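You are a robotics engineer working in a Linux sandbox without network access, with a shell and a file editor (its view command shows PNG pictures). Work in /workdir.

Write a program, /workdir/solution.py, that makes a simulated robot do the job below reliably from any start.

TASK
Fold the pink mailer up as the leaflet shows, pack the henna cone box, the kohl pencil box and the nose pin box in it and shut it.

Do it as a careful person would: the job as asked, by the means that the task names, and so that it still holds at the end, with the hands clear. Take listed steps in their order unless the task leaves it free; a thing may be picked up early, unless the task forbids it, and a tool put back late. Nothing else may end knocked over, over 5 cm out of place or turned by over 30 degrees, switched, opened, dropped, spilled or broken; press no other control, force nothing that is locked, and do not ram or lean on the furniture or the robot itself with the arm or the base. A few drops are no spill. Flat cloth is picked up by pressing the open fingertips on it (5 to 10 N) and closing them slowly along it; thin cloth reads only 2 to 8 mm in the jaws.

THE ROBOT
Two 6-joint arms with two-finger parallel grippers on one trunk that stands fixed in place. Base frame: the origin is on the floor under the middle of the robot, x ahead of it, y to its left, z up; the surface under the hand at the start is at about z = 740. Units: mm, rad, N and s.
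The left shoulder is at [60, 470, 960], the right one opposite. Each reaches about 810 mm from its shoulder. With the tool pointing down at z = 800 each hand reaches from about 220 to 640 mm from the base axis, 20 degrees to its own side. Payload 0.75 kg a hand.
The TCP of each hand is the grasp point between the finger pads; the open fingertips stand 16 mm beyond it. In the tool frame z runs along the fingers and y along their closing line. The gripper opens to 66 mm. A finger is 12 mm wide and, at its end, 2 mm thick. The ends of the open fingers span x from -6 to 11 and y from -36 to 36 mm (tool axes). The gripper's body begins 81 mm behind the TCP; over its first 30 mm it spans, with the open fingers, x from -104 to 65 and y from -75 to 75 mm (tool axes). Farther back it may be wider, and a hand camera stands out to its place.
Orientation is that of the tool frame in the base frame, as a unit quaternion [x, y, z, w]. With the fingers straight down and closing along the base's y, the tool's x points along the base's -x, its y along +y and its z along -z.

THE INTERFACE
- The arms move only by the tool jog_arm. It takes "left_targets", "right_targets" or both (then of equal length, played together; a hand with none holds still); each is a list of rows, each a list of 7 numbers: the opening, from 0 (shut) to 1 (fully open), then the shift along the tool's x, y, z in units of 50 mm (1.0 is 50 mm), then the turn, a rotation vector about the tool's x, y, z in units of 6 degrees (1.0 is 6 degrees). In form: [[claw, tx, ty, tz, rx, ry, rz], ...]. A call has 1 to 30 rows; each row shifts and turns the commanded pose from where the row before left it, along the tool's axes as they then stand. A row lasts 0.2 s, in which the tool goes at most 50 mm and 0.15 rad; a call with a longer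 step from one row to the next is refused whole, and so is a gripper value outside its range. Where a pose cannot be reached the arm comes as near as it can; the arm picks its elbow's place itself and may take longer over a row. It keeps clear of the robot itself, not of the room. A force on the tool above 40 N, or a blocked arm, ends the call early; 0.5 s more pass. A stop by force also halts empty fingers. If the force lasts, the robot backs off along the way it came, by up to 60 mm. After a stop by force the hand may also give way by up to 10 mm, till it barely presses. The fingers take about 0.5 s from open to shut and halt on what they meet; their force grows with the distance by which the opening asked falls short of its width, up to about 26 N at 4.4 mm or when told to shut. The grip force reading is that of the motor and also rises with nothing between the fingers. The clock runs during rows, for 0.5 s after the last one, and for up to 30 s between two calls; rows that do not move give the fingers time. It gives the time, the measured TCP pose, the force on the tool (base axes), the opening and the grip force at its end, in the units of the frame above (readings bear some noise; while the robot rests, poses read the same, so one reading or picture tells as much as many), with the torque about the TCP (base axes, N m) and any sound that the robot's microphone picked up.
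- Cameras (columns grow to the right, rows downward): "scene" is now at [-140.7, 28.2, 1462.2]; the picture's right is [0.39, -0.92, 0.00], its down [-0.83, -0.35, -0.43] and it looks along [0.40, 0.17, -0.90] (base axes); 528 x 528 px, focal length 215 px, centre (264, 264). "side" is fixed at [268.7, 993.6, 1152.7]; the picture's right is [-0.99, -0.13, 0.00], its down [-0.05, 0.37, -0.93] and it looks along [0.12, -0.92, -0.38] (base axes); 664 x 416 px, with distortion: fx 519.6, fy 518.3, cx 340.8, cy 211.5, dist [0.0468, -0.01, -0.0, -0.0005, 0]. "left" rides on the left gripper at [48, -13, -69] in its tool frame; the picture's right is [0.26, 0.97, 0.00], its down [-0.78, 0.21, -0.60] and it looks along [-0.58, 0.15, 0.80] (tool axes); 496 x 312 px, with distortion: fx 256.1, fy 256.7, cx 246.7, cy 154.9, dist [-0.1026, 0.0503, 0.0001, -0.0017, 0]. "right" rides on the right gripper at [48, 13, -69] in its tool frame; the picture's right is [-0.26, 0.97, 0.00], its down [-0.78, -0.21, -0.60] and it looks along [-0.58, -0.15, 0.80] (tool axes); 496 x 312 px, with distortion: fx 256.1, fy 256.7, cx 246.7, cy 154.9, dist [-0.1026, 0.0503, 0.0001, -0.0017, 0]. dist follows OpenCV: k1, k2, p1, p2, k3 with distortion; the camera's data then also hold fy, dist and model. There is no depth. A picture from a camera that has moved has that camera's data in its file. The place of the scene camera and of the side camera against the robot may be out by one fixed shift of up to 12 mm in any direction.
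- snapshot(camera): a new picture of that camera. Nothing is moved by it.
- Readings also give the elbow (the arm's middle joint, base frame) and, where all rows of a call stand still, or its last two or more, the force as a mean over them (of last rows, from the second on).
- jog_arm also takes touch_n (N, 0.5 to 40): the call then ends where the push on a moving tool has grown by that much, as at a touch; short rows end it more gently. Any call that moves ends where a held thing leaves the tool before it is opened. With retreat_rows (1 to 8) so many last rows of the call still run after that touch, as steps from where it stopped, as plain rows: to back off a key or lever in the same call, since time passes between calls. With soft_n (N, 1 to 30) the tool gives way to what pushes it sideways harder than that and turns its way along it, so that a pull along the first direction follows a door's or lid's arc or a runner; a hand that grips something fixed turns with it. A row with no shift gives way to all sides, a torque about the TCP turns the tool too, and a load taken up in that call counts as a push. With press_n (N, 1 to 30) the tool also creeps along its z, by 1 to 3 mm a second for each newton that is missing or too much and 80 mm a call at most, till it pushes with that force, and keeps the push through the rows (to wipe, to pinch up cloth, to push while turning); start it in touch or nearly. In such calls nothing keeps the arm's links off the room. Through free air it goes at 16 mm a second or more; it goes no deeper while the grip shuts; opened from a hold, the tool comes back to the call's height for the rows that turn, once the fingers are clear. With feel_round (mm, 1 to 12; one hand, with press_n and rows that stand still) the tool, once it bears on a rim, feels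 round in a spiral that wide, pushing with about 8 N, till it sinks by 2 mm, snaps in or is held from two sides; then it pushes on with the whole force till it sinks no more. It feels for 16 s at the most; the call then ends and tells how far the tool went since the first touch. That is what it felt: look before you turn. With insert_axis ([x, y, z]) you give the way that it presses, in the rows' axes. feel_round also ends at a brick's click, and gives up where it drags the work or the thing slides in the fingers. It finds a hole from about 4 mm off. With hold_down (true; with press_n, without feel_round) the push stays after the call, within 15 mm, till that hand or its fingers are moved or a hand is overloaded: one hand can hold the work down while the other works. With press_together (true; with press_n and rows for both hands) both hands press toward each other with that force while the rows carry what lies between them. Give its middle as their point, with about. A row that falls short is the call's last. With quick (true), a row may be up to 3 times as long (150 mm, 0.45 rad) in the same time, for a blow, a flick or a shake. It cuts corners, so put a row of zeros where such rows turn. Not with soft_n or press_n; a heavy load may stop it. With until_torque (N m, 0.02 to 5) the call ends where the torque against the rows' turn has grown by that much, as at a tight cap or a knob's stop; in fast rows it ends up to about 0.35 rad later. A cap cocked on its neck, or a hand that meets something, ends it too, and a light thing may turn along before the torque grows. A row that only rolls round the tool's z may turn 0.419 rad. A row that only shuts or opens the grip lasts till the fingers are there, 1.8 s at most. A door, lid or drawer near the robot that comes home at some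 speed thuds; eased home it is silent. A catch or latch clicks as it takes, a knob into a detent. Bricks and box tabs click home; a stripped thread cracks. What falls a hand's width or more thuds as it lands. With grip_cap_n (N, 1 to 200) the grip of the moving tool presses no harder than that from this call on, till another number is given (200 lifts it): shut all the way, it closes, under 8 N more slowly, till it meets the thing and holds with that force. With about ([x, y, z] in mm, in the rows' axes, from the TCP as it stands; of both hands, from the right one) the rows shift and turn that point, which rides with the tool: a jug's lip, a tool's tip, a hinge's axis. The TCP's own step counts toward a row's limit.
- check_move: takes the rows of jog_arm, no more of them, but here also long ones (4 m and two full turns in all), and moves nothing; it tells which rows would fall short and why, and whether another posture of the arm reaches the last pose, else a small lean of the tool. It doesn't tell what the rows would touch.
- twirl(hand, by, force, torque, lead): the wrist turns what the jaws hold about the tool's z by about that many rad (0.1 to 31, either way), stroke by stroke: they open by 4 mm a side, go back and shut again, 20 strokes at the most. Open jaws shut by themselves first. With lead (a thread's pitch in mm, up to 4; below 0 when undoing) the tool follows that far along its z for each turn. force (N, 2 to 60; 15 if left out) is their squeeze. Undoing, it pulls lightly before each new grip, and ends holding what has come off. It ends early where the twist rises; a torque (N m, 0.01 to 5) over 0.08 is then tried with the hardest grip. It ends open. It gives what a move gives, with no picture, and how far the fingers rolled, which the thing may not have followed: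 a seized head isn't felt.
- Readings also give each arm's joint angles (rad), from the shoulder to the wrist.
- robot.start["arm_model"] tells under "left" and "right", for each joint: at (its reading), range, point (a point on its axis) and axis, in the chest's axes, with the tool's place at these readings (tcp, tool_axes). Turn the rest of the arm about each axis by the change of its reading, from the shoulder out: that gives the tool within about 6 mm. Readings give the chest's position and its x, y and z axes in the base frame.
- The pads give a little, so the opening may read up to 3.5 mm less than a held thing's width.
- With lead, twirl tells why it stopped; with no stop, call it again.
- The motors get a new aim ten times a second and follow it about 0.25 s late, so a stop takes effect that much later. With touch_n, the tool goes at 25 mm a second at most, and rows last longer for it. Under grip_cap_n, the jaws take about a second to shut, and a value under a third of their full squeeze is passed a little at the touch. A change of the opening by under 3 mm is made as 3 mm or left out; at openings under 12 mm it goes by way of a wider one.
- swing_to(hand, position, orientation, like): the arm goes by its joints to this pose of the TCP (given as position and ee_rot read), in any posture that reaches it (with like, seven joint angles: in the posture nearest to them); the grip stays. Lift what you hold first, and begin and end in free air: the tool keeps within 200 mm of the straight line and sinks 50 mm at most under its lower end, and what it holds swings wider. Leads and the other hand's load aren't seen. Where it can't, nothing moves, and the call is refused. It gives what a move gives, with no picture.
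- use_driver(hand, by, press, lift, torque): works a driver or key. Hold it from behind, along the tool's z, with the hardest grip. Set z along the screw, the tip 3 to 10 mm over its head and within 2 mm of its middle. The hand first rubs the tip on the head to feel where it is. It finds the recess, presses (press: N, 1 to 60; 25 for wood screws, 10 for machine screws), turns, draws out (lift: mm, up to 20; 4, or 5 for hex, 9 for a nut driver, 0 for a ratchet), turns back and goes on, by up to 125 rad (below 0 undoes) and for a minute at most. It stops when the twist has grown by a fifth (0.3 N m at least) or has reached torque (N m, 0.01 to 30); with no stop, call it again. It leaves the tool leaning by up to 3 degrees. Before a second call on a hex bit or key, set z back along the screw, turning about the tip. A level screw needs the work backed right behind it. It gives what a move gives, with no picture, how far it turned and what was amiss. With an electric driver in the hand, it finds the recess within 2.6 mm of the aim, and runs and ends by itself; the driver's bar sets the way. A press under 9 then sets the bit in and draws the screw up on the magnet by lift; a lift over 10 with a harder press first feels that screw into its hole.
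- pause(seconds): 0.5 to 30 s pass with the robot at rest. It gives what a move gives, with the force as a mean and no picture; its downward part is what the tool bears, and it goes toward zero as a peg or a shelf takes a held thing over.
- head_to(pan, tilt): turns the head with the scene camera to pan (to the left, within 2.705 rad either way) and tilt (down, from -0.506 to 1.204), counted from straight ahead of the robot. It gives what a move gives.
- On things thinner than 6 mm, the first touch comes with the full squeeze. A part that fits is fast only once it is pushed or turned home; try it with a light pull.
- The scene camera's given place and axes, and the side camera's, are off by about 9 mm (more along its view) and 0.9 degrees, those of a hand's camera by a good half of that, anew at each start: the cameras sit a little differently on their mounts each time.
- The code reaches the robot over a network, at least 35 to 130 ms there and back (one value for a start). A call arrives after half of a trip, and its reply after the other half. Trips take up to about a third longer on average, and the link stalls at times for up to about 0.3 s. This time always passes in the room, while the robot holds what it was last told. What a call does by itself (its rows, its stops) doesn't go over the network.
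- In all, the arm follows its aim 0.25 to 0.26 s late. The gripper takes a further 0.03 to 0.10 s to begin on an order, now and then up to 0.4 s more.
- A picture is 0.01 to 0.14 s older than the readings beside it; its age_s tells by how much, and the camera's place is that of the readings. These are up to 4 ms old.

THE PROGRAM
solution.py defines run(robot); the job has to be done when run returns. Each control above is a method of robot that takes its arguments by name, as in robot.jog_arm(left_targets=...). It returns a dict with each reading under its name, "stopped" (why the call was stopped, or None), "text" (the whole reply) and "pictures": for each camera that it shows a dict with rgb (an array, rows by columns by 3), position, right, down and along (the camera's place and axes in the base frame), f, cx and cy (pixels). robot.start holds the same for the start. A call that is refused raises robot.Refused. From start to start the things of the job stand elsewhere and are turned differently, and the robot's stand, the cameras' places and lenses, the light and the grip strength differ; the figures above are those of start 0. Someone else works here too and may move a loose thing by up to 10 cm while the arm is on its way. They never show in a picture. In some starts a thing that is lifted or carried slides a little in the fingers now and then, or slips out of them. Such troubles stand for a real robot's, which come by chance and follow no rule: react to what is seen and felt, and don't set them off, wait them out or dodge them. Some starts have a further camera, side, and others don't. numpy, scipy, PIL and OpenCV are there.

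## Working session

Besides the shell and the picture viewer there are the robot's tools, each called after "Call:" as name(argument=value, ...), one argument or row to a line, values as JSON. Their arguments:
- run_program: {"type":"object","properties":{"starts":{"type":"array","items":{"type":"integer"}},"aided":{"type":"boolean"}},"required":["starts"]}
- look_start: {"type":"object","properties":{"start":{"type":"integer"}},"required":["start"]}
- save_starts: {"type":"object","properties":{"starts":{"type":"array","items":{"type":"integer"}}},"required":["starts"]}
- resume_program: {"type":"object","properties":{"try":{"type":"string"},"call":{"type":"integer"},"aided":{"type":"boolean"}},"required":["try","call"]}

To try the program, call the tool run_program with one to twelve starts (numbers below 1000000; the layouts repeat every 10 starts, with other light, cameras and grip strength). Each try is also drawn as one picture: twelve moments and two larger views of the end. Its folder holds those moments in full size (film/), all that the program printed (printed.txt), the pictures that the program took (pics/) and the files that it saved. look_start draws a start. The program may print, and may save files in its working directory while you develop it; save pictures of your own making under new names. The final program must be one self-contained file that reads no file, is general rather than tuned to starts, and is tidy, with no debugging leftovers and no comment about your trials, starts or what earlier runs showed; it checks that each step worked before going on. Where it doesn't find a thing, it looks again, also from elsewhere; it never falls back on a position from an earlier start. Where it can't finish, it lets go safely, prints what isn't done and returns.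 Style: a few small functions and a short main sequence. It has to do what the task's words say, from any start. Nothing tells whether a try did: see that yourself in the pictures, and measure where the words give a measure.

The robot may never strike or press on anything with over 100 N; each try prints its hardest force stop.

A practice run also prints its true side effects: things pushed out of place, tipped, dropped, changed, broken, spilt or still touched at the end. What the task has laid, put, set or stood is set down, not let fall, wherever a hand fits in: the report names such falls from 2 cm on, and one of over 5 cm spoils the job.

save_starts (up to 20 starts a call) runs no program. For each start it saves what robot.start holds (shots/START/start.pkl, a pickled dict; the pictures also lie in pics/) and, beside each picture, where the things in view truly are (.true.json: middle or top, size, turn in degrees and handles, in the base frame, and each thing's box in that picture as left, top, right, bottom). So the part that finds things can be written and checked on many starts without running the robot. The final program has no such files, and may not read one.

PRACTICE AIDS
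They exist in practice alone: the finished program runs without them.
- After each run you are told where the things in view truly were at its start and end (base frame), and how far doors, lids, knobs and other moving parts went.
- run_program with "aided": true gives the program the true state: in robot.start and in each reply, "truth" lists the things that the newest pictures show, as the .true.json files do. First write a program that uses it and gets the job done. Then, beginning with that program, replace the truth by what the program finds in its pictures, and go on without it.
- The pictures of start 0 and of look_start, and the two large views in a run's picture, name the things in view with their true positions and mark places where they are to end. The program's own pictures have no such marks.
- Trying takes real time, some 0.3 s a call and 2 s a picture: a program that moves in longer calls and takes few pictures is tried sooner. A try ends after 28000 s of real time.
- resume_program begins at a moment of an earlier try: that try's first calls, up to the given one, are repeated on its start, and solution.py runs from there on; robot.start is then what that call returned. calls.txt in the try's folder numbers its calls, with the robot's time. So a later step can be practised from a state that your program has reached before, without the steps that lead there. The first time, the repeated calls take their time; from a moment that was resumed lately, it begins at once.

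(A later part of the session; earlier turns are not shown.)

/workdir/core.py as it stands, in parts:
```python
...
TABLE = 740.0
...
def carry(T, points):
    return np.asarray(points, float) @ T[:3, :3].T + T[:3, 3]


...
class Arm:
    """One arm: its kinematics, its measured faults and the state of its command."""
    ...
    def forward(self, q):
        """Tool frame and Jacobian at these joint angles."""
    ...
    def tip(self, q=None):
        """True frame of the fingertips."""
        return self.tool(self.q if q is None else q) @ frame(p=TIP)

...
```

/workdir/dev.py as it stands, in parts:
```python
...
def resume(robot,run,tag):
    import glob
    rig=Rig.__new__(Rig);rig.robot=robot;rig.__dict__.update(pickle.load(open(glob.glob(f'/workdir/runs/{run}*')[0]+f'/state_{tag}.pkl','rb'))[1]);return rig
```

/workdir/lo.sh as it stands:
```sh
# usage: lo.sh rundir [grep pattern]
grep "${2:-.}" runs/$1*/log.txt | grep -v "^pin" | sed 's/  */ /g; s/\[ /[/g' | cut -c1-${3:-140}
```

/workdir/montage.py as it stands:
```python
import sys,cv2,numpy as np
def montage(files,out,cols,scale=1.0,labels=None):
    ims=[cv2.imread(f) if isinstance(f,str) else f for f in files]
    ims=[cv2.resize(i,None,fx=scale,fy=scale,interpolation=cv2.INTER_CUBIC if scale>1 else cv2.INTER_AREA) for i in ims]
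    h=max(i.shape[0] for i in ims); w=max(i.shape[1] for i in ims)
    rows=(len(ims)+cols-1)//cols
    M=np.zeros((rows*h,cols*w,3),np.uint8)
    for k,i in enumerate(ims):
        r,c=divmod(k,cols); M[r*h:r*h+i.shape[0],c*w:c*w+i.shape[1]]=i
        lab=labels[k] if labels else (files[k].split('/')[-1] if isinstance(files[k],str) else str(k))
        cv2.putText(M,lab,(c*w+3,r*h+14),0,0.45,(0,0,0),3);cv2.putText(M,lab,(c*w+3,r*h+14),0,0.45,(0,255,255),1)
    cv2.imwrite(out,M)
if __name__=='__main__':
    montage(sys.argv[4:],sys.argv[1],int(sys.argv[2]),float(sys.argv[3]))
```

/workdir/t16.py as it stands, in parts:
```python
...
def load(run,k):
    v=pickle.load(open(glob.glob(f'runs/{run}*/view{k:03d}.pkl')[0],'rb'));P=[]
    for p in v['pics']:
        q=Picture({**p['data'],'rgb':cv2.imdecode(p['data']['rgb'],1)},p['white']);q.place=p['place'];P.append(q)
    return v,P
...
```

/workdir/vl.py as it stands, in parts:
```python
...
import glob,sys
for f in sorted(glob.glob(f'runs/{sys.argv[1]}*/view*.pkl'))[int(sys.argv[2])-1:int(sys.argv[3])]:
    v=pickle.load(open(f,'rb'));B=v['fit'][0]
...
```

```bash
cd /workdir && grep "crease_flap" runs/085_start37/trace.txt | head -16 | cut -c1-90; echo; grep "crease_flap" runs/085_start34/trace.txt | head -18 | cut -c1-130; python montage.py v/a.png 3 0.7 runs/085_start37/s02[89]*.jpg runs/085_start30/s029*.jpg runs/085_start34/s02[89]*.jpg runs/085_start42/s030*.jpg; grep -n "lid\|flap" runs/085_start3[0479]/log.txt | grep -c .
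```

```text
1691.0 shut.crease_flap:828 l -36 265 220 F0,-0,-3 g50 | -2 -93 71 F4,3,25 g66 |   
1694.2 shut.crease_flap:829 l 80 39 259 F-5,5,-2 g50 | -2 -93 71 F4,3,26 g66 |   
1696.4 shut.crease_flap:830 l 72 -18 184 F-2,1,1 g50 | -2 -93 71 F3,3,25 g66 |   
1697.8 shut.crease_flap:831 l 73 -19 185 F-1,2,0 g6 | -2 -93 71 F3,4,26 g66 |   
1699.2 shut.crease_flap:832 l 73 -17 181 F5,-4,-1 g6 | -2 -93 71 F3,4,25 g66 |   
1700.4 shut.crease_flap:832 l 77 -15 179 F5,-6,1 g6 | -2 -93 71 F3,4,25 g66 |   
1701.6 shut.crease_flap:832 l 83 -17 178 F5,-6,-0 g6 | -2 -93 71 F3,3,25 g66 |   
1702.8 shut.crease_flap:832 l 91 -16 176 F4,-5,-1 g6 | -2 -93 71 F4,4,25 g66 |   
1704.5 shut.crease_flap:832 l 98 -16 171 F0,-1,2 g6 | -2 -93 71 F3,3,26 g66 |   
1705.8 shut.crease_flap:832 l 108 -15 163 F1,0,1 g6 | -2 -93 71 F3,4,26 g66 |   
1707.1 shut.crease_flap:832 l 118 -16 154 F0,-0,1 g6 | -2 -93 71 F3,3,26 g66 |   
1708.3 shut.crease_flap:832 l 126 -15 145 F-4,6,2 g6 | -2 -93 71 F3,3,26 g66 |   
1716.4 shut.crease_flap:834 l 47 -18 176 F-1,0,-3 g28 | -2 -93 71 F3,3,26 g66 |   
1718.0 shut.crease_flap:835 l -10 -16 200 F2,-5,-3 g28 | -2 -93 71 F4,4,25 g66 |   
1719.6 shut.crease_flap:836 l -10 112 197 F1,-4,-2 g28 | -2 -93 71 F3,4,25 g66 |   
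1764.6 shut.crease_flap:828 l -33 265 221 F-0,1,-4 g50 | -5 -94 70 F1,1,26 g66 |   

1648.0 shut.crease_flap:828 l -36 267 219 F-0,-1,-2 g50 | -2 -92 72 F3,1,22 g66 |   
1651.2 shut.crease_flap:829 l 81 40 258 F-6,5,-2 g50 | -3 -91 72 F1,1,27 g66 |   
1653.2 shut.crease_flap:830 l 72 -17 182 F-6,5,-1 g50 | -3 -91 72 F1,-1,26 g66 |   
1654.5 shut.crease_flap:831 l 73 -19 183 F-5,5,-1 g7 | -3 -91 72 F1,0,26 g66 |   
1655.9 shut.crease_flap:832 l 75 -14 178 F7,-5,0 g7 | -3 -91 72 F0,0,27 g66 |   
1657.6 shut.crease_flap:832 l 74 -18 180 F5,-5,1 g7 | -4 -91 71 F0,2,26 g66 |   
1659.2 shut.crease_flap:832 l 82 -16 177 F-1,-0,-1 g5 | -5 -90 71 F0,2,25 g66 |   
1660.9 shut.crease_flap:832 l 91 -15 176 F2,-6,-0 g8 | -5 -90 71 F0,3,25 g66 |   
1662.8 shut.crease_flap:832 l 98 -15 170 F-0,0,2 g7 | -5 -90 72 F-0,0,2 g66 | STOP stopped in row 5 (left hand): the held thing le
1664.6 shut.crease_flap:832 r 98 -15 170 F-1,-0,2 g7 | -4 -92 72 F-0,1,29 g66 |   
1665.3 shut.crease_flap:832 l 98 -19 172 F-1,-2,0 g8 | -4 -92 72 F-1,0,28 g66 |   
1666.9 shut.crease_flap:832 l 109 -16 165 F1,-2,2 g8 | -4 -92 72 F-1,2,31 g66 |   
1668.8 shut.crease_flap:832 l 119 -16 157 F-0,1,1 g7 | -4 -92 72 F-0,0,2 g66 | STOP stopped in row 3 (left hand): the held thing l
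1670.5 shut.crease_flap:832 r 119 -16 157 F-1,1,1 g7 | -5 -92 71 F-2,3,28 g66 |   
1671.5 shut.crease_flap:832 l 118 -15 156 F1,-4,4 g6 | -5 -92 71 F-1,2,29 g66 |   
1672.7 shut.crease_flap:832 l 127 -15 148 F-3,3,4 g7 | -5 -92 71 F-1,3,28 g66 |   
1680.7 shut.crease_flap:834 l 47 -19 177 F-1,0,-4 g28 | -4 -92 71 F-1,3,28 g66 |   
1682.2 shut.crease_flap:835 l -8 -16 200 F2,-6,-3 g28 | -4 -92 71 F-1,4,28 g66 |   
68
```

View /workdir/v/a.png

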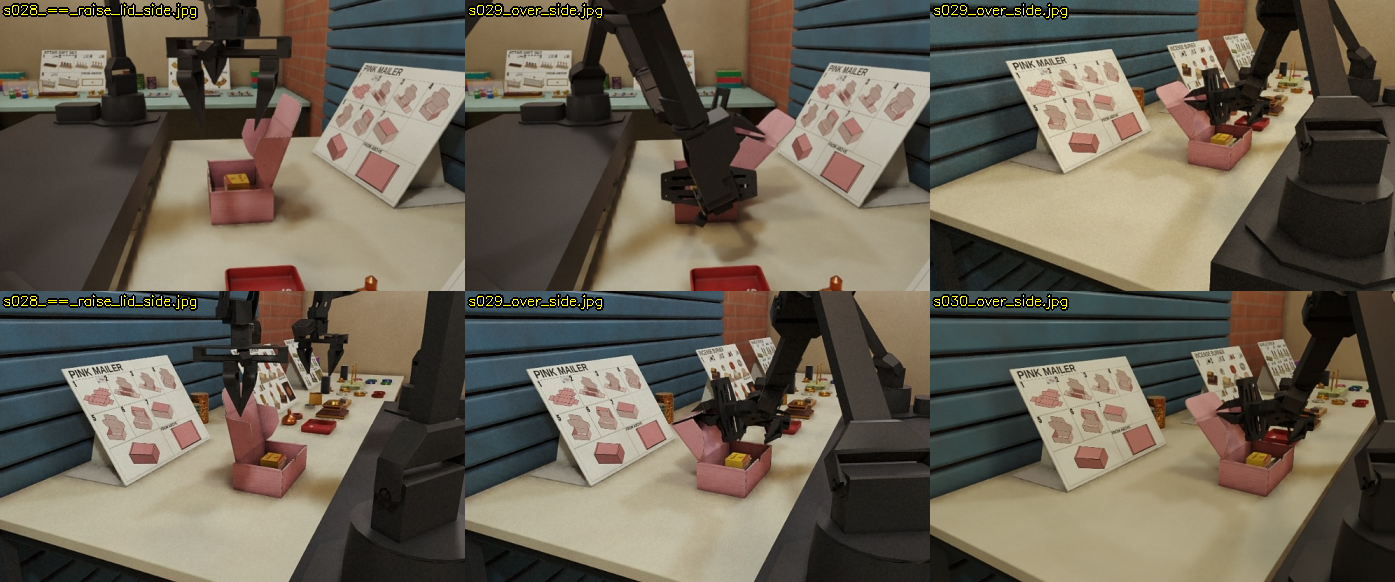

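```bash
cd /workdir && f(){ sh lo.sh 085_start$1 . 900 | sed -n "/$2/,/$3/p" | grep -v "^ at" | sed 's/^STOP.*core.Stopped/STOP/; s/(the readings.*//' | cut -c1-150; }; echo 38; f 38 "== lay_out" "^Stopped"; echo 33; f 33 "== lay_out" "^Stopped"; echo 31; f 31 "== fold_front" "^Stopped"; echo 35; f 35 "== left" "^Stopped"; grep -H "STOP\|out of reach" runs/085*/trace.txt | grep -v "held thing" | sed 's/runs.085_start//; s/.trace.txt//; s/stopped in//; s/the force on.*//' | cut -c1-220
```

```text
38
[2] == lay_out [367.9 16.3 -0.7] F [5 -4 1] [4 2 0] gap 66 66
lift -2 29 26 13 0 0.0
lift -3 29 29 29 12 0.9
[3] over [369.6 16.1 -1.2] F [-1 1 -3] [4 2 28] gap 1 66
lift 0 35 33 22 0 0.0
lift -1 32 31 31 15 1 0.7
lift -2 30 28 28 9 0 0.0
lift -2 29 27 27 14 0 0.0
lift -2 33 28 24 0 0.0
lift 0 31 30 30 12 0 0.0
Stopped: a panel could not be lifted. Not done: folding the front wall and the ears, folding the back and side walls, folding the wings, packing the b
33
[2] == lay_out [365.9 14. -2.9] F [-3 2 -1] [2 1 -2] gap 66 66
lift 0 28 24 6 0 0.0
lift 0 27 27 27 12 0.0
lift -2 28 24 24 24 23.7
[3] over [371. 11. -3.9] front=25 F [-10 2 -4] [4 3 20] gap 24 65
lift -2 38 30 25 20 16 5 4.8
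[4] over [371.8 10. -3.9] front=142 Lfe=-15 Rfe=-15 F [-9 4 6] [4 2 21] gap 29 65
meas 16 front 83 81.2
[5] over [370. 10.1 -4. ] Lfe=144 front=78 F [1 2 -3] [0 1 24] gap 0 66
meas 19 Lfe 86 83.3
lift 0 37 31 31 31 30.7
[6] over [372. 10.1 -5.1] Lbe=34 Lfe=83 F [-4 10 2] [0 -1 24] gap 31 65
lift 0 35 17 6 6 5.8
slip 7
[7] over [371.6 9.9 -5.1] Lbe=52 F [0 0 1] [3 2 15] gap 28 66
meas 23 Lbe 54 51.9
lift -6 4 4 4.2
[8] over [366.3 14. -3. ] Lbe=74 F [-1 -7 -9] [1 5 16] gap 4 66
lift -6 7 6 3 3.2
[9] over [365.7 15. -3.2] Lbe=54 Rfe=-2 F [3 -2 1] [1 1 16] gap 28 65
meas 27 Lbe 56 53.8
lift -6 8 3 2.9
[10] over [362.6 22. -2. ] Lbe=77 F [1 -7 -8] [2 4 16] gap 3 66
STOP: a move was cut short: stopped in row 1 (right hand): the force on the tool passed its limit at 40 N 
meas 29 Lbe 56 53.8
Stopped: the left hand could not fold back ear. Not done: folding the front wall and the ears, folding the back and side walls, folding the wings, pac
31
[13] == fold_front_and_ears [371. 8. 1.1] Rbe=87 F [4 -3 1] [4 4 0] gap 66 28
lift 0 38 33 33 33 33 23 1 1.4
slip 4
[14] over [370.7 5.6 1.4] Lo=29 Li=52 F [-4 5 1] [3 1 21] gap 28 65
meas 44 Lo 28 None
meas 44 Li 57 52.3
[15] over [374.6 7.4 -0.8] front=92 Lo=17 F [-6 2 4] [6 2 19] gap 0 65
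meas 45 front 85 82.7
[16] == prep [373. 7.2 -1.1] Lo=22 F [3 -3 0] [4 3 0] gap 0 66
meas 48 back 85 86.2
STOP: a move was cut short: stopped in row 2 (left hand): the force on the tool passed its limit at 40 N 
STOP: a move was cut short: stopped in row 2 (left hand): the force on the tool passed its limit at 45 N 
STOP: a move was cut short: stopped in row 2 (left hand): the force on the tool passed its limit at 40 N 
Stopped: the left side wall does not close. Not done: folding the back and side walls, folding the wings, packing the boxes, shutting the lid.
35
[18] == left [354.6 11.7 -0.7] Li=91 Lt=90 front=87 back=86 F [2 -5 12] [4 4 -2] gap 8 0
lift -6 31 30 29 14 5 5.0
[19] over [356.5 15.2 -0.2] Ro=32 Rt=6 Ri=44 F [0 -1 12] [-4 -5 0] gap 8 28
meas 45 Ro 31 None
meas 45 Ri 54 44.5
STOP: a move was cut short: stopped in row 2 (right hand): the force on the tool passed its limit at 40 N 
STOP: a move was cut short: stopped in row 2 (right hand): the force on the tool passed its limit at 40 N 
[20] closed [358.8 14.2 1.1] Rt=100 Ri=46 Ro=90 Rfe=90 front=90 back=91 F [1 3 8] [-8 11 28] gap 8 0
STOP: the side wall is caught 
Stopped: the right side wall does not close. Not done: folding the back and side walls, folding the wings, packing the boxes, shutting the lid.
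30:right hand out of reach, approached as far as the arm can: row 9 (row 9: the arm would meet the robot's body; short by 10.0 mm and 0.0 rad)
30:right hand out of reach, approached as far as the arm can: row 3 (row 3: the arm would meet the robot's body; short by 5.0 mm and 0.0 rad)
30:right hand out of reach, approached as far as the arm can: row 1 (row 1: the arm can't take that pose from this posture; short by 0.0 mm and 0.052 rad)
30:1021.4 stand_up.lift_edge:461 r -13 95 25 F-1,1,6 g8 | -4 -212 4 F-2,-1,11 g66 | STOP  row 3 (right hand): 
31:1040.8 fold_walls.close_side:680 l -6 72 69 F-1,1,6 g35 | 16 -96 45 F-4,-2,5 g2 | STOP  row 2 (left hand): 
31:1065.3 fold_walls.close_side:680 l -6 75 69 F-2,3,8 g36 | 15 -94 44 F-2,-2,6 g2 | STOP  row 2 (left hand): 
31:1090.4 fold_walls.close_side:680 l -7 73 70 F-1,-0,7 g36 | 16 -94 44 F-3,-2,6 g2 | STOP  row 2 (left hand): 
33:645.0 fold_back_ear.kink:485 l 86 110 29 F-0,-0,1 g66 | 48 -51 4 F-2,-3,5 g65 | STOP  row 1 (right hand): 
34:999.3 fold_walls.close_side:680 r -12 99 24 F-2,3,6 g8 | -7 -71 72 F-1,0,7 g36 | STOP  row 2 (right hand): 
34:1025.0 fold_walls.close_side:680 r -15 97 27 F0,1,0 g8 | -8 -73 73 F-2,-2,6 g30 | STOP  row 1 (right hand): 
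35:1052.3 fold_walls.close_side:680 r -12 97 30 F-3,2,7 g8 | -8 -73 70 F1,2,2 g35 | STOP  row 2 (right hand): 
35:1077.8 fold_walls.close_side:680 r -11 97 30 F-3,2,7 g8 | -8 -75 69 F-0,0,5 g35 | STOP  row 2 (right hand): 
42:1105.9 fold_walls.close_side:680 r -14 96 27 F-1,4,5 g8 | -7 -76 72 F-2,-0,7 g42 | STOP  row 2 (right hand): 
```

```bash
cd /workdir && t(){ awk -v a=$2 -v b=$3 '$1>=a && $1<=b' runs/085_start$1/trace.txt | sed 's/[a-z_]*\.//2; s/STOP stopped in row/STOP/' | cut -c1-${4:-100}; }; grep -n "raise_side\|crease_side" runs/085_start31/trace.txt | sed -n '1p;$p' | cut -c1-60; grep "raise_side\|crease_side" runs/085_start31/trace.txt | sed 's/ [a-z_]*\./ /' | cut -c1-110; echo; grep "raise_side\|crease_side" runs/085_start35/trace.txt | tail -16 | sed 's/ [a-z_]*\./ /' | cut -c1-110; echo; grep "back_ear.stand_up\|back_ear.fold_over" runs/085_start33/trace.txt | head -14| sed 's/ [a-z_]*\./ /' | cut -c1-110; for s in 30 31 42 34 35 36 37 39; do echo "$s: $(sh lo.sh 085_start$s . 900 | sed -n '/== fold_front/,/== fold_walls/p' | grep -v "^ at\|^meas\|^presser\|== \|^ \|^Trace\|^core" | sed 's/^STOP.*/STOP/; s/^\[[0-9]*\] //; s/ \[[^]]*\]//; s/ F \[.*gap/ g/; s/ [LR][fb]e=[0-9]*//g; s/ \(front\|back\|lid\)=[-0-9]*//g' | tr '\n' '|')"; done
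```

```text
340:886.8 raise_side.stand_up:496 l 1 155 62 F2,-0,5 g0 | 40
358:926.0 fold_walls.crease_side:626 l 3 113 159 F-0,0,-3 g2
886.8 stand_up:496 l 1 155 62 F2,-0,5 g0 | 40 -43 6 F-3,-4,4 g65 | STOP stopped in row 4 (left hand): the held
888.4 stand_up:496 r 2 156 62 F2,-1,2 g0 | 41 -43 6 F1,-3,20 g65 |   
889.2 stand_up:496 l 1 156 62 F0,-2,4 g0 | 41 -43 6 F1,-3,19 g65 |   
890.2 stand_up:497 l 1 155 62 F-2,-1,6 g16 | 40 -43 5 F1,-2,20 g65 |   
891.6 stand_up:498 l 6 159 54 F1,-1,2 g16 | 40 -43 5 F0,-3,22 g65 |   
893.7 stand_up:499 l 5 163 51 F-2,3,4 g3 | 40 -43 5 F1,-2,22 g65 |   
895.9 raise_side:604 l 7 164 51 F1,0,2 g16 | 41 -41 5 F1,-3,21 g65 |   
897.1 raise_side:605 l 6 161 41 F-3,6,2 g16 | 41 -41 5 F0,-1,22 g65 |   
899.4 raise_side:612 l 6 165 40 F-4,7,3 g3 | 41 -41 5 F2,-1,22 g65 |   
902.1 raise_side:613 l 6 158 67 F0,5,-3 g3 | 41 -41 5 F1,-3,21 g65 |   
904.1 raise_side:613 l 5 133 89 F-3,10,5 g6 | 41 -41 5 F1,-1,22 g65 |   
906.2 raise_side:613 l 5 98 94 F1,9,8 g15 | 41 -41 5 F1,-1,20 g65 |   
907.7 raise_side:614 l 4 97 93 F4,7,6 g16 | 40 -40 6 F3,-0,21 g65 |   
910.5 crease_side:622 l 5 80 112 F1,-0,-2 g28 | 40 -40 6 F4,1,20 g65 |   
912.3 crease_side:623 l 3 58 116 F5,-5,-1 g28 | 40 -40 6 F3,0,21 g65 |   
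914.7 crease_side:623 l 1 42 88 F1,-0,2 g28 | 40 -40 6 F4,0,21 g65 |   
916.8 crease_side:623 l -2 43 51 F-4,5,1 g28 | 40 -40 6 F3,1,21 g65 |   
925.0 crease_side:625 l 2 112 108 F3,-3,-2 g28 | 41 -40 6 F3,0,20 g65 |   
926.0 crease_side:626 l 3 113 159 F-0,0,-3 g28 | 41 -40 6 F4,-0,21 g65 |   

993.3 stand_up:497 r -11 99 30 F0,-1,14 g8 | 6 -156 52 F2,1,0 g16 |   
994.3 stand_up:498 r -11 99 30 F-0,-0,16 g8 | 3 -161 49 F4,3,-2 g16 |   
995.9 stand_up:499 r -11 99 30 F-1,0,12 g8 | 3 -162 49 F2,0,-0 g3 |   
998.1 raise_side:604 r -12 96 30 F-0,-1,14 g8 | 0 -166 49 F4,3,-1 g16 |   
999.5 raise_side:605 r -12 96 30 F0,-0,13 g8 | 5 -160 39 F-4,-6,2 g16 |   
1001.8 raise_side:612 r -12 96 30 F0,-0,15 g8 | 5 -163 37 F-3,-8,2 g3 |   
1004.0 raise_side:613 r -12 96 30 F-0,1,16 g8 | 6 -157 66 F-1,-3,-3 g3 |   
1006.5 raise_side:613 r -12 96 30 F1,0,14 g8 | 5 -134 89 F-2,-12,6 g4 |   
1008.5 raise_side:613 r -12 96 30 F-0,-2,16 g8 | 6 -98 98 F1,-9,12 g13 |   
1010.9 raise_side:614 r -12 96 30 F-0,0,15 g8 | 6 -100 97 F-2,-3,-1 g14 |   
1013.7 crease_side:622 r -12 96 30 F-0,-0,14 g8 | 2 -80 110 F-0,-1,-2 g28 |   
1015.7 crease_side:623 r -12 96 30 F0,-1,15 g8 | 1 -60 112 F3,4,-1 g28 |   
1018.1 crease_side:623 r -12 96 30 F-1,-0,13 g8 | -0 -42 87 F0,0,3 g28 |   
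1020.1 crease_side:623 r -12 96 30 F-0,-1,12 g8 | 1 -40 52 F-4,-5,-0 g28 |   
1028.4 crease_side:625 r -12 96 30 F-1,-0,12 g8 | 2 -115 104 F4,3,-1 g28 |   
1029.4 crease_side:626 r -12 96 30 F1,-0,13 g8 | 3 -114 156 F-0,-1,-2 g28 |   

497.2 stand_up:496 l 84 96 27 F-1,4,2 g3 | 49 -47 4 F-3,-3,7 g65 | STOP stopped in row 7 (left hand): the held
498.6 stand_up:496 r 84 96 27 F-1,3,-1 g3 | 49 -48 4 F4,3,15 g65 |   
500.1 stand_up:496 l 86 94 27 F-2,6,-6 g4 | 50 -48 5 F3,2,17 g66 |   
501.1 stand_up:497 l 85 88 29 F0,2,-3 g17 | 50 -48 5 F5,2,16 g66 |   
502.4 stand_up:498 l 90 92 51 F5,-4,-2 g16 | 50 -48 5 F5,3,16 g66 |   
504.8 stand_up:499 l 88 93 50 F5,-3,1 g3 | 50 -48 5 F5,4,15 g66 |   
507.8 fold_over:511 l 88 79 57 F-7,6,-0 g28 | 50 -48 5 F5,3,16 g66 |   
509.5 fold_over:512 l 90 60 58 F6,-5,-2 g28 | 50 -48 5 F4,2,16 g66 |   
511.5 fold_over:512 l 81 48 21 F-2,2,2 g28 | 50 -48 5 F3,3,16 g66 |   
512.4 fold_over:512 l 82 46 21 F0,-0,1 g28 | 50 -48 5 F3,2,15 g66 |   
521.2 fold_over:514 l 88 120 114 F-0,1,-2 g28 | 50 -48 5 F5,2,15 g66 |   
587.8 stand_up:496 l 91 92 31 F-8,10,2 g4 | 49 -51 4 F1,1,14 g65 |   
590.2 stand_up:497 l 91 94 31 F-1,1,1 g16 | 49 -51 4 F1,-0,15 g65 |   
592.0 stand_up:498 l 89 93 47 F6,-5,-2 g16 | 49 -51 4 F2,1,14 g65 |   
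30: lift -3 36 33 33 33 22 3 3.8|over Li=109 Lt=16 Lo=90 g 28 66|over Lo=48 Li=63 Lt=6 g 0 66|slip 1|slip 1|closed Li=122 Lo=90 Lt=57 g 8 2|over Li=120 Lt=59 flap=8 g 8 0|press28 True Lt=81 Li=100 g 9 0|STOP|lift -1 35 32 32 25 14 2 1.5|slip 3|lift -3 37 22 13 7 6 3 2.7|over Ri=114 Rt=13 Ro=90 g 8 28|slip 2|closed Li=94 Ri=124 Rt=55 Lt=86 g 8 8|press43 True Rt=94 Ri=87 g 0 9|press39 True Lt=94 Li=87 g 9 0|
31: lift 0 38 33 33 33 33 23 1 1.4|slip 4|over Lo=29 Li=52 g 28 65|over Lo=17 g 0 65|STOP|STOP|STOP|Stopped: the left side wall does not close. Not done: folding the back and side walls, folding the wings, packing the boxes, shutting the lid.|failed Li=66 g 60 2|
42: lift -2 42 39 38 36 15 3 3.2|over Li=112 Lt=14 Lo=89 g 28 66|over Li=65 Lo=46 Lt=4 g 0 66|slip 1|closed Li=123 Lo=90 Lt=57 g 8 2|over Li=120 Lt=59 g 8 0|press43 True Lt=90 Li=91 g 9 0|lift -2 33 30 30 30 30 13 0 0.0|lift -2 39 31 17 9 8 5 4.7|over Li=91 Lt=90 Ri=80 Rt=45 Ro=81 g 8 27|STOP|slip 1|closed Ri=116 Ro=90 Rt=64 g 8 8|press39 True Rt=94 Ri=86 Lt=87 g 0 9|press43 True Lt=94 Li=86 g 9 0|
34: lift -1 45 42 42 42 42 33 13 0.0|lift 0 44 24 14 11 8 3 3.3|over Li=111 Lt=11 Lo=91 g 28 65|over Lo=48 Li=64 Lt=2 g 0 65|slip 3|slip 2|slip 2|slip 2|closed Li=122 Lo=90 Lt=58 g 8 2|over Lt=60 g 8 0|press50 True Lt=80 Li=101 g 9 0|lift -6 39 36 32 29 18 4 4.4|over Ro=34 Rt=6 Ri=45 g 8 27|STOP|STOP|closed Ri=124 Ro=90 Rt=54 g 8 8|press47 True Rt=92 Ri=88 Li=101 Lt=79 g 0 9|press43 True Lt=95 Li=86 g 9 0|
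35: lift -1 36 33 33 33 20 5 5.4|over Li=115 Lt=13 Lo=90 g 28 66|over Lo=48 Li=66 Lt=3 g 0 66|slip 1|slip 2|closed Li=123 Lt=56 Lo=90 g 8 2|over Li=120 Lt=59 g 8 0|press47 True Lt=87 Li=93 g 9 0|lift -6 31 30 29 14 5 5.0|over Ro=32 Rt=6 Ri=44 g 8 28|STOP|STOP|closed Rt=100 Ri=46 Ro=90 g 8 0|STOP|Stopped: the right side wall does not close. Not done: folding the back and side walls, folding the wings, packing the boxes, shutting the lid.|failed Ri=64 Rt=53 Ro=51 g 8 24|
36: lift 0 40 37 37 37 31 7 4 3.8|over Li=107 Lt=16 Lo=90 g 27 65|over Lo=50 Li=62 Lt=6 g 0 65|slip 2|slip 1|closed Li=124 Lt=52 Lo=90 g 10 2|over Li=120 Lt=60 g 8 0|press47 True Lt=82 Li=99 g 9 0|lift -6 37 36 35 25 8 5 4.6|over Ri=107 Rt=18 Ro=82 g 9 28|closed Ri=125 Ro=90 Rt=52 g 9 9|press50 True Rt=92 Ri=88 g 0 9|press39 True Lt=94 Li=86 g 9 0|
37: lift -3 37 34 34 29 18 5 4.6|over Li=115 Lt=11 Lo=91 g 28 66|over Lo=48 Li=66 Lt=2 g 0 66|slip 1|slip 3|closed Li=122 Lo=90 Lt=57 g 8 2|over Li=120 Lt=59 g 8 0|press43 True Lt=90 Li=91 g 9 0|lift 0 38 30 30 30 30 20 0 0.0|lift 0 42 36 24 9 4 4.4|over Ri=109 Rt=11 Ro=90 g 8 28|slip 2|slip 1|closed Ri=124 Rt=55 g 8 8|press43 True Rt=94 Ri=86 g 0 9|press39 True g 9 0|
39: lift -2 39 39 39 23 7 5 4.7|over Li=109 Lt=18 Lo=88 g 28 66|over Lo=48 Li=62 Lt=8 g 0 66|slip 2|closed Li=122 Lo=90 Lt=58 g 8 2|over Lt=60 g 8 0|press43 True Lt=82 Li=98 g 9 0|lift -2 37 32 32 32 29 17 0 0.0|lift 0 38 30 14 9 5 4.7|over Ri=112 Rt=16 Ro=85 g 8 28|slip 2|closed Ri=122 Ro=90 Rt=57 g 8 8|press34 True Rt=82 Ri=99 Lt=82 Li=98 g 0 9|press43 True Lt=94 Li=86 g 9 0|
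```

```bash
cd /workdir && cat > cq.py <<'E'
from dev import *
import glob,sys
run,k=sys.argv[1],int(sys.argv[2])
d=glob.glob(f'runs/{run}*')[0]
stops=[(float(l.split()[0]),l.split()[1],l[l.index('STOP'):][20:50]) for l in open(d+'/trace.txt') if 'STOP' in l]
last=None
for f in sorted(glob.glob(d+'/view*.pkl'))[int(sys.argv[3])-1:int(sys.argv[4])]:
    v=pickle.load(open(f,'rb'));a=v['state']['arms'][k]
    while stops and stops[0][0]<v['clock']: print('   ',*stops.pop(0))
    if last is not None and np.abs(last-a.command).max()<1e-6: continue
    last=a.command
    print(f[-7:-4],v['tag'][-22:].ljust(22),' '.join(f"{'-0+'[int(s)+1]}:{1000*x:4.0f}" for s,x in zip(a.sense,a.command-a.q-a.load)),'miss',(a.tip()-a.tip(a.goal))[:3,3].round(),'F',a.force.round())
E
python cq.py 085_start35 1 27 48; python cq.py 085_start33 0 12 29
```

```text
027 ack_ear.kink.<genexpr> -:  -2 -: -42 +:   3 -:   4 +:   0 +:   1 miss [-1. -2. -3.] F [ 2.  2. -3.]
028 fold_back_ear.stand_up -:  -2 -: -50 -: -14 -:  -0 +:   6 +:   4 miss [ 1. -0.  0.] F [-0. -0. -2.]
029 fold_back_ear.stand_up -:   1 -: -48 +:  -8 +:   5 -:  -4 -:  -3 miss [-1. -3. -2.] F [-2. -2.  1.]
030 _front_and_ears.stands -:  -1 -: -51 -:  -8 -:   2 +:  -1 +:   3 miss [ 2. -1.  1.] F [ 1.  2. -3.]
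031 old_walls.pin.approach +:   4 +:  -9 -: -10 +:  11 -: -11 +:   2 miss [ 1. -1. -1.] F [-5. -5. -0.]
032 fold_walls.pin         +:   1 +:  42 +:  10 -: -23 -:   5 +:   4 miss [ 9. 14. 30.] F [ 1.  2. 19.]
037 aise_back.pin.approach -:  -4 -: -33 +:  10 -:   5 +:  -7 -: -10 miss [-0. -1.  2.] F [4. 3. 0.]
039 alls.raise_back.stands +:   4 +:  26 +:  10 -:  -2 +:  -4 +:  15 miss [ 4.  4. 16.] F [-1. -1. 16.]
    868.6 fold_walls.close_side:680 1 (left hand): the held thing 
    873.0 fold_walls.close_side:680 2 (left hand): the held thing 
040 fold_walls             -:  -2 -: -23 -: -12 +:   5 +:   9 -:  -3 miss [1. 3. 9.] F [-0. -1. -3.]
041 fold_walls.stands      +:   5 -: -26 +:   3 -: -13 -:   4 +:  13 miss [0. 2. 8.] F [ 5.  5. -1.]
042 fold_walls.latch_side  -:  -5 -: -24 +:   3 -:  -5 +:  -0 +:   2 miss [-0.  1.  9.] F [ 4.  4. -2.]
044 de.raise_side.stand_up -:   5 -: -25 +:  11 +:  -6 -: -14 -:  14 miss [3. 0. 5.] F [ 2.  0. -0.]
045 fold_walls.stands      -:   3 -: -26 -:  -8 -: -20 +:  -5 +:  15 miss [3. 3. 7.] F [-0. -1. -2.]
    1052.3 fold_walls.close_side:680 2 (right hand): the force on t
046 fold_walls.close_side  0:   2 -: -18 -: -18 +:   2 +:   6 -:  -1 miss [1. 2. 6.] F [ 1. -1. -4.]
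    1077.8 fold_walls.close_side:680 2 (right hand): the force on t
047 fold_walls.close_side  0:   1 -: -22 -: -15 +:  -2 +:  12 -:  -2 miss [-0.  4.  4.] F [-0. -0. -2.]
048 fold_walls.close_side  +:   2 -: -24 -: -14 +:  -1 +:  10 -:  -1 miss [-0.  4.  3.] F [ 0.  0. -3.]
012 k_front.kink.<genexpr> -:  -7 -: -42 -: -17 +:  -0 +:   8 -:  -7 miss [-1. -1.  2.] F [-0.  1. -2.]
013 k_front.kink.<genexpr> -:  -3 -: -47 -:  -2 +:  -2 +:  -2 -:  -1 miss [ 1. -2.  2.] F [-0.  0. -2.]
014 rs.fold_front.stand_up +:   4 -: -50 -:  -9 +:  -2 +:   9 +:   7 miss [ 0. -1. -1.] F [ 0.  1. -3.]
015 rs.fold_front.stand_up +:  -7 +: -14 +:   2 -: -10 -:   0 +:  -0 miss [-6. -2. -4.] F [-2. -2.  2.]
016 _front_and_ears.stands +:  -1 -: -50 -:  -8 +:  -3 +:   5 -:  -5 miss [-2. -2. -0.] F [ 0.  1. -2.]
019 _front_and_ears.stands -:  -8 -: -45 +:   3 -: -10 +:   8 +:   7 miss [-1. -0. -1.] F [ 4. -3. -2.]
021 fold_back_ear.stand_up -:  -5 -: -53 -: -14 -:  -5 +:  11 +:  -3 miss [1. 1. 0.] F [-1.  1. -2.]
    497.2 fold_back_ear.stand_up:496 7 (left hand): the held thing 
022 fold_back_ear.stand_up -:  -2 -: -22 +:  -7 +:  -1 +:  12 -:   3 miss [ 4. -0. 15.] F [ 5. -3.  1.]
023 _front_and_ears.stands -:  -4 -: -16 -: -24 -:  -3 +:  15 +:   2 miss [ 4. -0. 18.] F [-0.  1. -2.]
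025 fold_back_ear.stand_up +:  -3 -: -20 -: -20 -:  -5 +:  19 +:   2 miss [ 2. -5. 17.] F [-1.  0. -3.]
026 fold_back_ear.stand_up -:   0 -: -24 +:  -1 -:  -1 +:   9 -:   2 miss [ 5.  2. 13.] F [ 6. -4. -1.]
027 _front_and_ears.stands -:  -5 -: -24 -: -15 -:  -9 +:  14 +:   5 miss [ 4. -2. 14.] F [-1.  1. -3.]
    645.0 fold_back_ear.kink:485 1 (right hand): the force on t
029 _front_and_ears.stands +:  -4 -: -32 -: -17 -:  -5 +:  11 +:  -7 miss [-1. -4.  9.] F [-1.  1. -3.]
```

```bash
cd /workdir && cat > cq2.py <<'E'
from dev import *
import glob,sys
for d in sorted(glob.glob(f'runs/{sys.argv[1]}*')):
    stops=[(float(l.split()[0]),l.split()[1].split('.')[-1],l[l.index('STOP'):].split('(')[1][0]+('H' if 'held' in l else 'F'),[x for x in l.split() if x[0]=='F']) for l in open(d+'/trace.txt') if 'STOP' in l]
    T=[s[0] for s in stops];R={}
    for f in sorted(glob.glob(d+'/view*.pkl')):
        v=pickle.load(open(f,'rb'));n=int(np.searchsorted(T,v['clock']+0.05))
        for k,a in enumerate(v['state']['arms']):
            if a.tip()[2,3]<TABLE+70 or np.abs(a.force).max()>8 or not a.sense[1] or a.load.any(): continue
            w=carry(a.forward(a.goal)[0],(0,0,-200))-a.pivots[1];back,on=Arm.LAG-np.outer([1,0],[0,8.8e-5*np.hypot(*w[:2]),0,0,0,0])
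            R.setdefault((n,k),{})[tuple(a.command)]=1000*(a.command-a.q-(on+back)/2-a.sense*(on-back)/2)
    for n in range(len(T)+1):
        o=[np.median(list(R[n,k].values()),0).round().astype(int) if len(R.get((n,k),[]))>=2 else None for k in (0,1)]
        if any(x is not None for x in o): print(d[-2:],*(stops[n-1][1:3] if n else ('start',)),*o,*(stops[n-1][3] if n else ()))
E
python cq2.py 085 | sed 's/  */ /g'
```

```text
30 start [-2 2 0 0 -3 -2] [ 1 -1 4 -2 -1 1]
30 stand_up:496 lH [ 6 18 -2 -10 12 11] [-2 26 1 3 4 -4] F-4,4,-1 F-2,-2,6
30 close_side:680 lH None [ 4 2 -71 79 45 -91] F-1,-0,1 F-2,-1,6
30 close_side:680 rH [ 4 14 9 -3 -4 8] [ 7 13 18 -8 -4 15] F-1,1,0 F0,-0,1
31 start [ 0 4 -8 -1 8 3] [ 3 0 2 4 -5 2]
31 stand_up:496 lH [ 0 18 4 5 -1 -3] None F2,-0,5 F-3,-4,4
33 start [ 0 -2 0 0 4 2] [ 0 -1 -1 2 2 -1]
33 stand_up:496 lH [-2 32 -7 -2 11 0] None F-1,4,2 F-3,-3,7
34 start [ -2 8 -16 1 11 -2] [-2 0 2 -1 -2 0]
34 close_side:680 lH None [ 1 21 -1 -9 -2 7] F0,-2,2 F-2,-1,5
34 close_side:680 rF [ 7 22 0 -4 2 9] [ 9 24 -7 -13 3 3] F0,1,0 F-2,-2,6
34 crease_flap:832 lH [ 6 26 -3 -8 5 7] [ 2 23 3 -3 1 3] F-0,1,1 F-0,0,2
35 start [-1 -3 6 -1 -2 2] [ 1 3 -1 4 1 1]
35 close_side:680 lH None [ 1 20 1 -6 0 5] F-0,1,1 F-2,-1,4
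35 close_side:680 rF None [ 0 21 -2 -4 6 1] F-3,2,7 F-0,0,5
36 start [ 3 1 -3 1 6 5] [ 2 4 -7 -2 3 5]
36 close_side:680 lH [ 3 18 -6 -11 9 5] [ 6 7 14 -10 -2 17] F-0,1,1 F-2,-2,5
36 crease_flap:832 lH [ 7 18 7 -12 -7 7] [ 0 18 0 1 5 -1] F-1,-0,4 F-1,-0,1
37 start [ 2 5 -5 0 4 5] [ 3 4 -3 -1 0 5]
37 stand_up:496 lH [ 6 19 -1 -8 7 11] [ 0 22 6 2 -1 3] F-2,2,-0 F-2,-2,5
37 close_side:680 lH None [ 1 15 6 -4 -4 2] F1,2,2 F-2,-1,5
37 close_side:680 rH [ 8 18 -1 -9 -1 13] [ 5 20 0 -10 7 10] F-1,0,4 F-1,-2,2
38 start [-2 1 2 0 -3 -4] [ 2 3 -3 3 2 2]
39 start [ 1 1 2 -3 -4 4] [-1 6 1 -1 -1 -2]
39 lift_edge:471 lH [ 1 19 4 -3 0 5] [ 0 25 4 4 -5 2] F-1,-2,1 F-2,-2,5
39 close_side:680 lH None [ 1 20 1 -13 1 7] F1,-2,1 F-2,-0,6
39 close_side:680 rH [ 7 17 11 -11 -6 13] [-3 21 7 -2 -2 0] F-2,3,9 F-0,-1,2
39 crease_flap:832 lH [ 4 19 14 -6 -8 14] [ 0 21 1 0 4 0] F-0,-2,2 F-1,-0,1
42 start [ 3 2 5 2 -3 1] [ 0 0 -2 2 -1 -4]
42 stand_up:496 lH [ 4 14 1 -13 5 10] [ 2 18 5 -4 2 5] F-1,2,4 F-2,-3,6
42 close_side:680 lH None [ 2 18 1 -7 1 6] F0,-1,1 F-2,-0,6
42 close_side:680 rH [ 4 13 10 -7 0 9] [ 8 20 -3 -15 11 16] F-0,2,2 F0,-2,1
```

```bash
cd /workdir && grep -B3 -A2 "out of reach" runs/085_start30/trace.txt | sed 's/ [a-z_]*\./ /' | cut -c1-330; python cq.py 085_start30 1 37 52
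```

```text
158.3 take:92 r 16 119 221 F-2,1,0 g66 | 95 -240 106 F-1,-0,-3 g54 |   
163.4 put_aside:170 r 16 119 221 F-1,2,-0 g66 | -221 -412 106 F2,3,-1 g54 |   
165.8 set_down:100 r 16 119 221 F-1,2,-0 g66 | -221 -411 35 F1,0,-0 g54 |   
right hand out of reach, approached as far as the arm can: row 9 (row 9: the arm would meet the robot's body; short by 10.0 mm and 0.0 rad)
right joints allow a turn about the tool's z of: 
166.6 set_down:100 r 16 119 221 F-1,0,-0 g66 | -224 -411 34 F0,0,-1 g54 |   
167.3 set_down:100 r 16 119 221 F-2,1,0 g66 | -222 -411 35 F-0,2,0 g54 |   
168.5 set_down:101 r 16 119 221 F-1,-1,0 g66 | -221 -410 33 F0,-1,1 g54 |   
right hand out of reach, approached as far as the arm can: row 3 (row 3: the arm would meet the robot's body; short by 5.0 mm and 0.0 rad)
right joints allow a turn about the tool's z of: [
169.8 set_down:103 r 16 119 221 F-2,2,0 g66 | -221 -410 33 F-1,-1,2 g63 |   
--
942.1 close_side:681 l -14 95 29 F4,-9,-1 g8 | 21 -94 43 F-1,0,21 g2 |   
943.0 let_go:393 r -14 95 29 F4,-9,1 g8 | 21 -94 43 F-1,1,20 g2 |   
944.7 let_go:394 r -14 96 29 F1,-4,0 g8 | 20 -94 43 F-0,-1,-0 g30 |   
right hand out of reach, approached as far as the arm can: row 1 (row 1: the arm can't take that pose from this posture; short by 0.0 mm and 0.052 rad)
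right joints allow a turn about the t
947.1 let_go:395 r -14 96 29 F1,-4,-0 g8 | 15 -105 94 F0,2,-3 g30 |   
    376.3 fold_front.stand_up:496 6 (left hand): the held thing 
037 de.raise_side.stand_up +:   2 +:  55 +:  20 -: -21 -:   6 +:  -2 miss [13. 14. 30.] F [ 2.  2. 17.]
041 aise_back.pin.approach -:  -4 -: -10 +:  -2 -:   0 +:   7 -: -10 miss [-2. -1.  3.] F [ 4.  4. -0.]
043 alls.raise_back.stands +:  -2 +:  36 +:  19 -:  15 +: -11 +:  -7 miss [ 6.  8. 19.] F [-4. -0. 17.]
    932.7 fold_walls.close_side:680 1 (left hand): the held thing 
    936.8 fold_walls.close_side:680 1 (left hand): the held thing 
044 fold_walls             0:  -2 -: -40 -: -84 +:  88 +:  49 -:-126 miss [ -5. -12. -19.] F [ 0.  2. -3.]
045 fold_walls.stands      +:   7 -: -22 +:-100 -:  76 -:  87 +: -89 miss [ -6. -13. -21.] F [ 4.  6. -1.]
046 fold_walls.latch_side  -:  11 -: -57 +: -53 -: -77 +: -30 +: 118 miss [ -6. -11. -21.] F [ 4.  4. -3.]
    1021.4 stand_up.lift_edge:461 3 (right hand): the force on t
048 fold_walls.stands      0:   1 -: -22 -: -12 -:   1 +:   5 +:   2 miss [ 1. -0.  4.] F [ 0. -0. -3.]
    1056.4 raise_side.stand_up:496 3 (right hand): the held thing
050 de.raise_side.stand_up -:   2 +:  11 +:   8 +:  -3 -:  -4 -:   4 miss [1. 3. 1.] F [0. 1. 2.]
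051 de.raise_side.stand_up -:   6 +:  11 +:   6 +:  -1 -:  -5 -:   7 miss [ 1. -1. -0.] F [ 1. -2.  2.]
052 fold_walls.stands      -:   1 -: -24 -: -13 -:  -7 +:   1 +:   9 miss [-0.  0.  4.] F [-1. -0. -3.]
```

```bash
cd /workdir && for s in 30 42 34 36 37 39; do echo -n "$s: "; grep "press_top:71[89]\|press_top:722" runs/085_start$s/trace.txt | awk '{split($3=="l"?$7:$13,F,","); if($2~/722/) printf "| "; else printf "%s%s ",F[3],($0~/CLICK/?"c":"")}'; sh lo.sh 085_start$s "press[0-9]" | grep -o "[LR]t=[0-9]*" | tr '\n' ' '; echo; done; sh lo.sh 085_start39 presser; sh lo.sh 085_start34 presser; sh lo.sh 085_start30 "^grip"; python - <<'E'
from dev import *
import glob
for s in (30,42,34,36,37,39):
    o=[]
    for f in sorted(glob.glob(f'runs/085_start{s}/view*.pkl')):
        v=pickle.load(open(f,'rb'))
        if v['tag'].startswith('shut'): o.append(f"{v['fit'][1]['lid']:.0f}"+(f"({v['A']['lid']:.0f})" if 'lid' in v['A'] else '')+('|' if 'stands' in v['tag'] else ''))
    print(s,*o)
E
grep "raise_lid" runs/085_start30/trace.txt | sed 's/ [a-z_]*\./ /' | cut -c1-80
```

```text
30: 29 35c | 21 21c 28 31 34 | 19 25 27 33 | Lt=81 Rt=94 Lt=94 
42: 18 22 27 29c 32 | | 15c 23 28 32 | 18 24 30 31 35 | | Lt=90 Rt=94 Lt=87 Lt=94 
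34: 14 22 26 28 31 35 38c | | 11 19c 21 24 26 34 | 15 21 29 31 36 | Lt=80 Rt=92 Lt=79 Lt=95 
36: 14 25 23 29 29 32c | | 11c 19 20 26 28 30 34 | | 16 23 28 34 | Lt=82 Rt=92 Lt=94 
37: 20 25 27c 27 32 | 18c 22 30 30 35 | 17 22 28 33 | Lt=90 Rt=94 
39: 18 24 32 34 39c | 19 24 31c | 20 24 29 31 38 | | Lt=82 Rt=82 Lt=82 Lt=94 
presser [15. 107.9 67.1] [-18.4 98.7 23.4] 97.4
presser [14.4 -106.8 67.9] [-14.3 -97.7 23. ] -95.4
presser [14.3 106.9 66. ] [-14.4 98. 27.7] 95.1
presser [16.4 108.3 70.1] [-13.3 98. 24.6] 97.5
presser [19.5 -107.7 65.8] [-11.2 -99. 27.1] -98.8
presser [14.8 104.2 67.4] [-9. 93.8 39.6] 92.3
grip 28.1 [0. 0. -1.]
grip 54.0 [-0. -0.4 -0.9]
grip 27.4 [0. 0. -1.]
grip 39.1 [0. 0. -1.]
grip 44.5 [0. 0. -1.]
30 -66 -66 -55| -53 -54 -17| -15(-17) -17 -17(-17) -17 -30| -28 -30 -27 -29 -30| -28(-31) -29 -30|
42 -51 -51 -17| -16(-17) -16 -27| -27 -27 -27| -27 -27 -27|
34 -43 -48(-50) -42 -48 -14(-14)| -14(-14) -14(-14) -13| -10 -12 38(36)| 45(36) 37(36) 83(91)| 93(91)|
36 -49 -49 -13| -13(-13) -12 -8| -7(-13) -11 36(37)| 46(37) 36(36) 84(91)| 85(91)|
37 -55 -55 -19| -20(-20) -20 -30| -29 -30 -30| -28 -30 -27 -29 -27 -29 -30|
39 -52 -53 -52 -53 -14| -13(-14) -14 -15 -15 -14| -15(-14) -14 34| 35(34) 33 93(91)| 92(91)|
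1647.2 raise_lid:815 l -28 266 222 F1,-1,-2 g0 | -6 -94 70 F0,1,25 g66 |   
1651.2 raise_lid:816 l 140 130 167 F-5,2,1 g0 | -6 -94 70 F1,1,26 g66 |   
1653.4 raise_lid:817 l 150 71 94 F-2,9,4 g0 | -7 -94 70 F1,0,24 g66 |   
1656.9 raise_lid:818 l 57 61 152 F5,-3,-3 g0 | -7 -95 70 F1,1,24 g66 |   
1659.3 raise_lid:819 l 90 123 187 F5,-2,-2 g0 | -7 -95 70 F2,1,23 g66 |   
1702.6 raise_lid:815 l -35 266 221 F-0,-1,-4 g0 | -7 -94 71 F2,2,26 g66 |   
1706.4 raise_lid:816 l 139 130 166 F-6,2,2 g0 | -7 -94 71 F1,1,26 g66 |   
1708.5 raise_lid:817 l 138 60 91 F-4,3,2 g0 | -7 -94 71 F2,2,26 g66 |   
1712.1 raise_lid:818 l 57 64 151 F5,-1,-2 g0 | -7 -95 71 F1,1,28 g66 |   
1714.7 raise_lid:819 l 88 122 185 F4,-2,-3 g0 | -7 -95 71 F1,2,26 g66 |   
```

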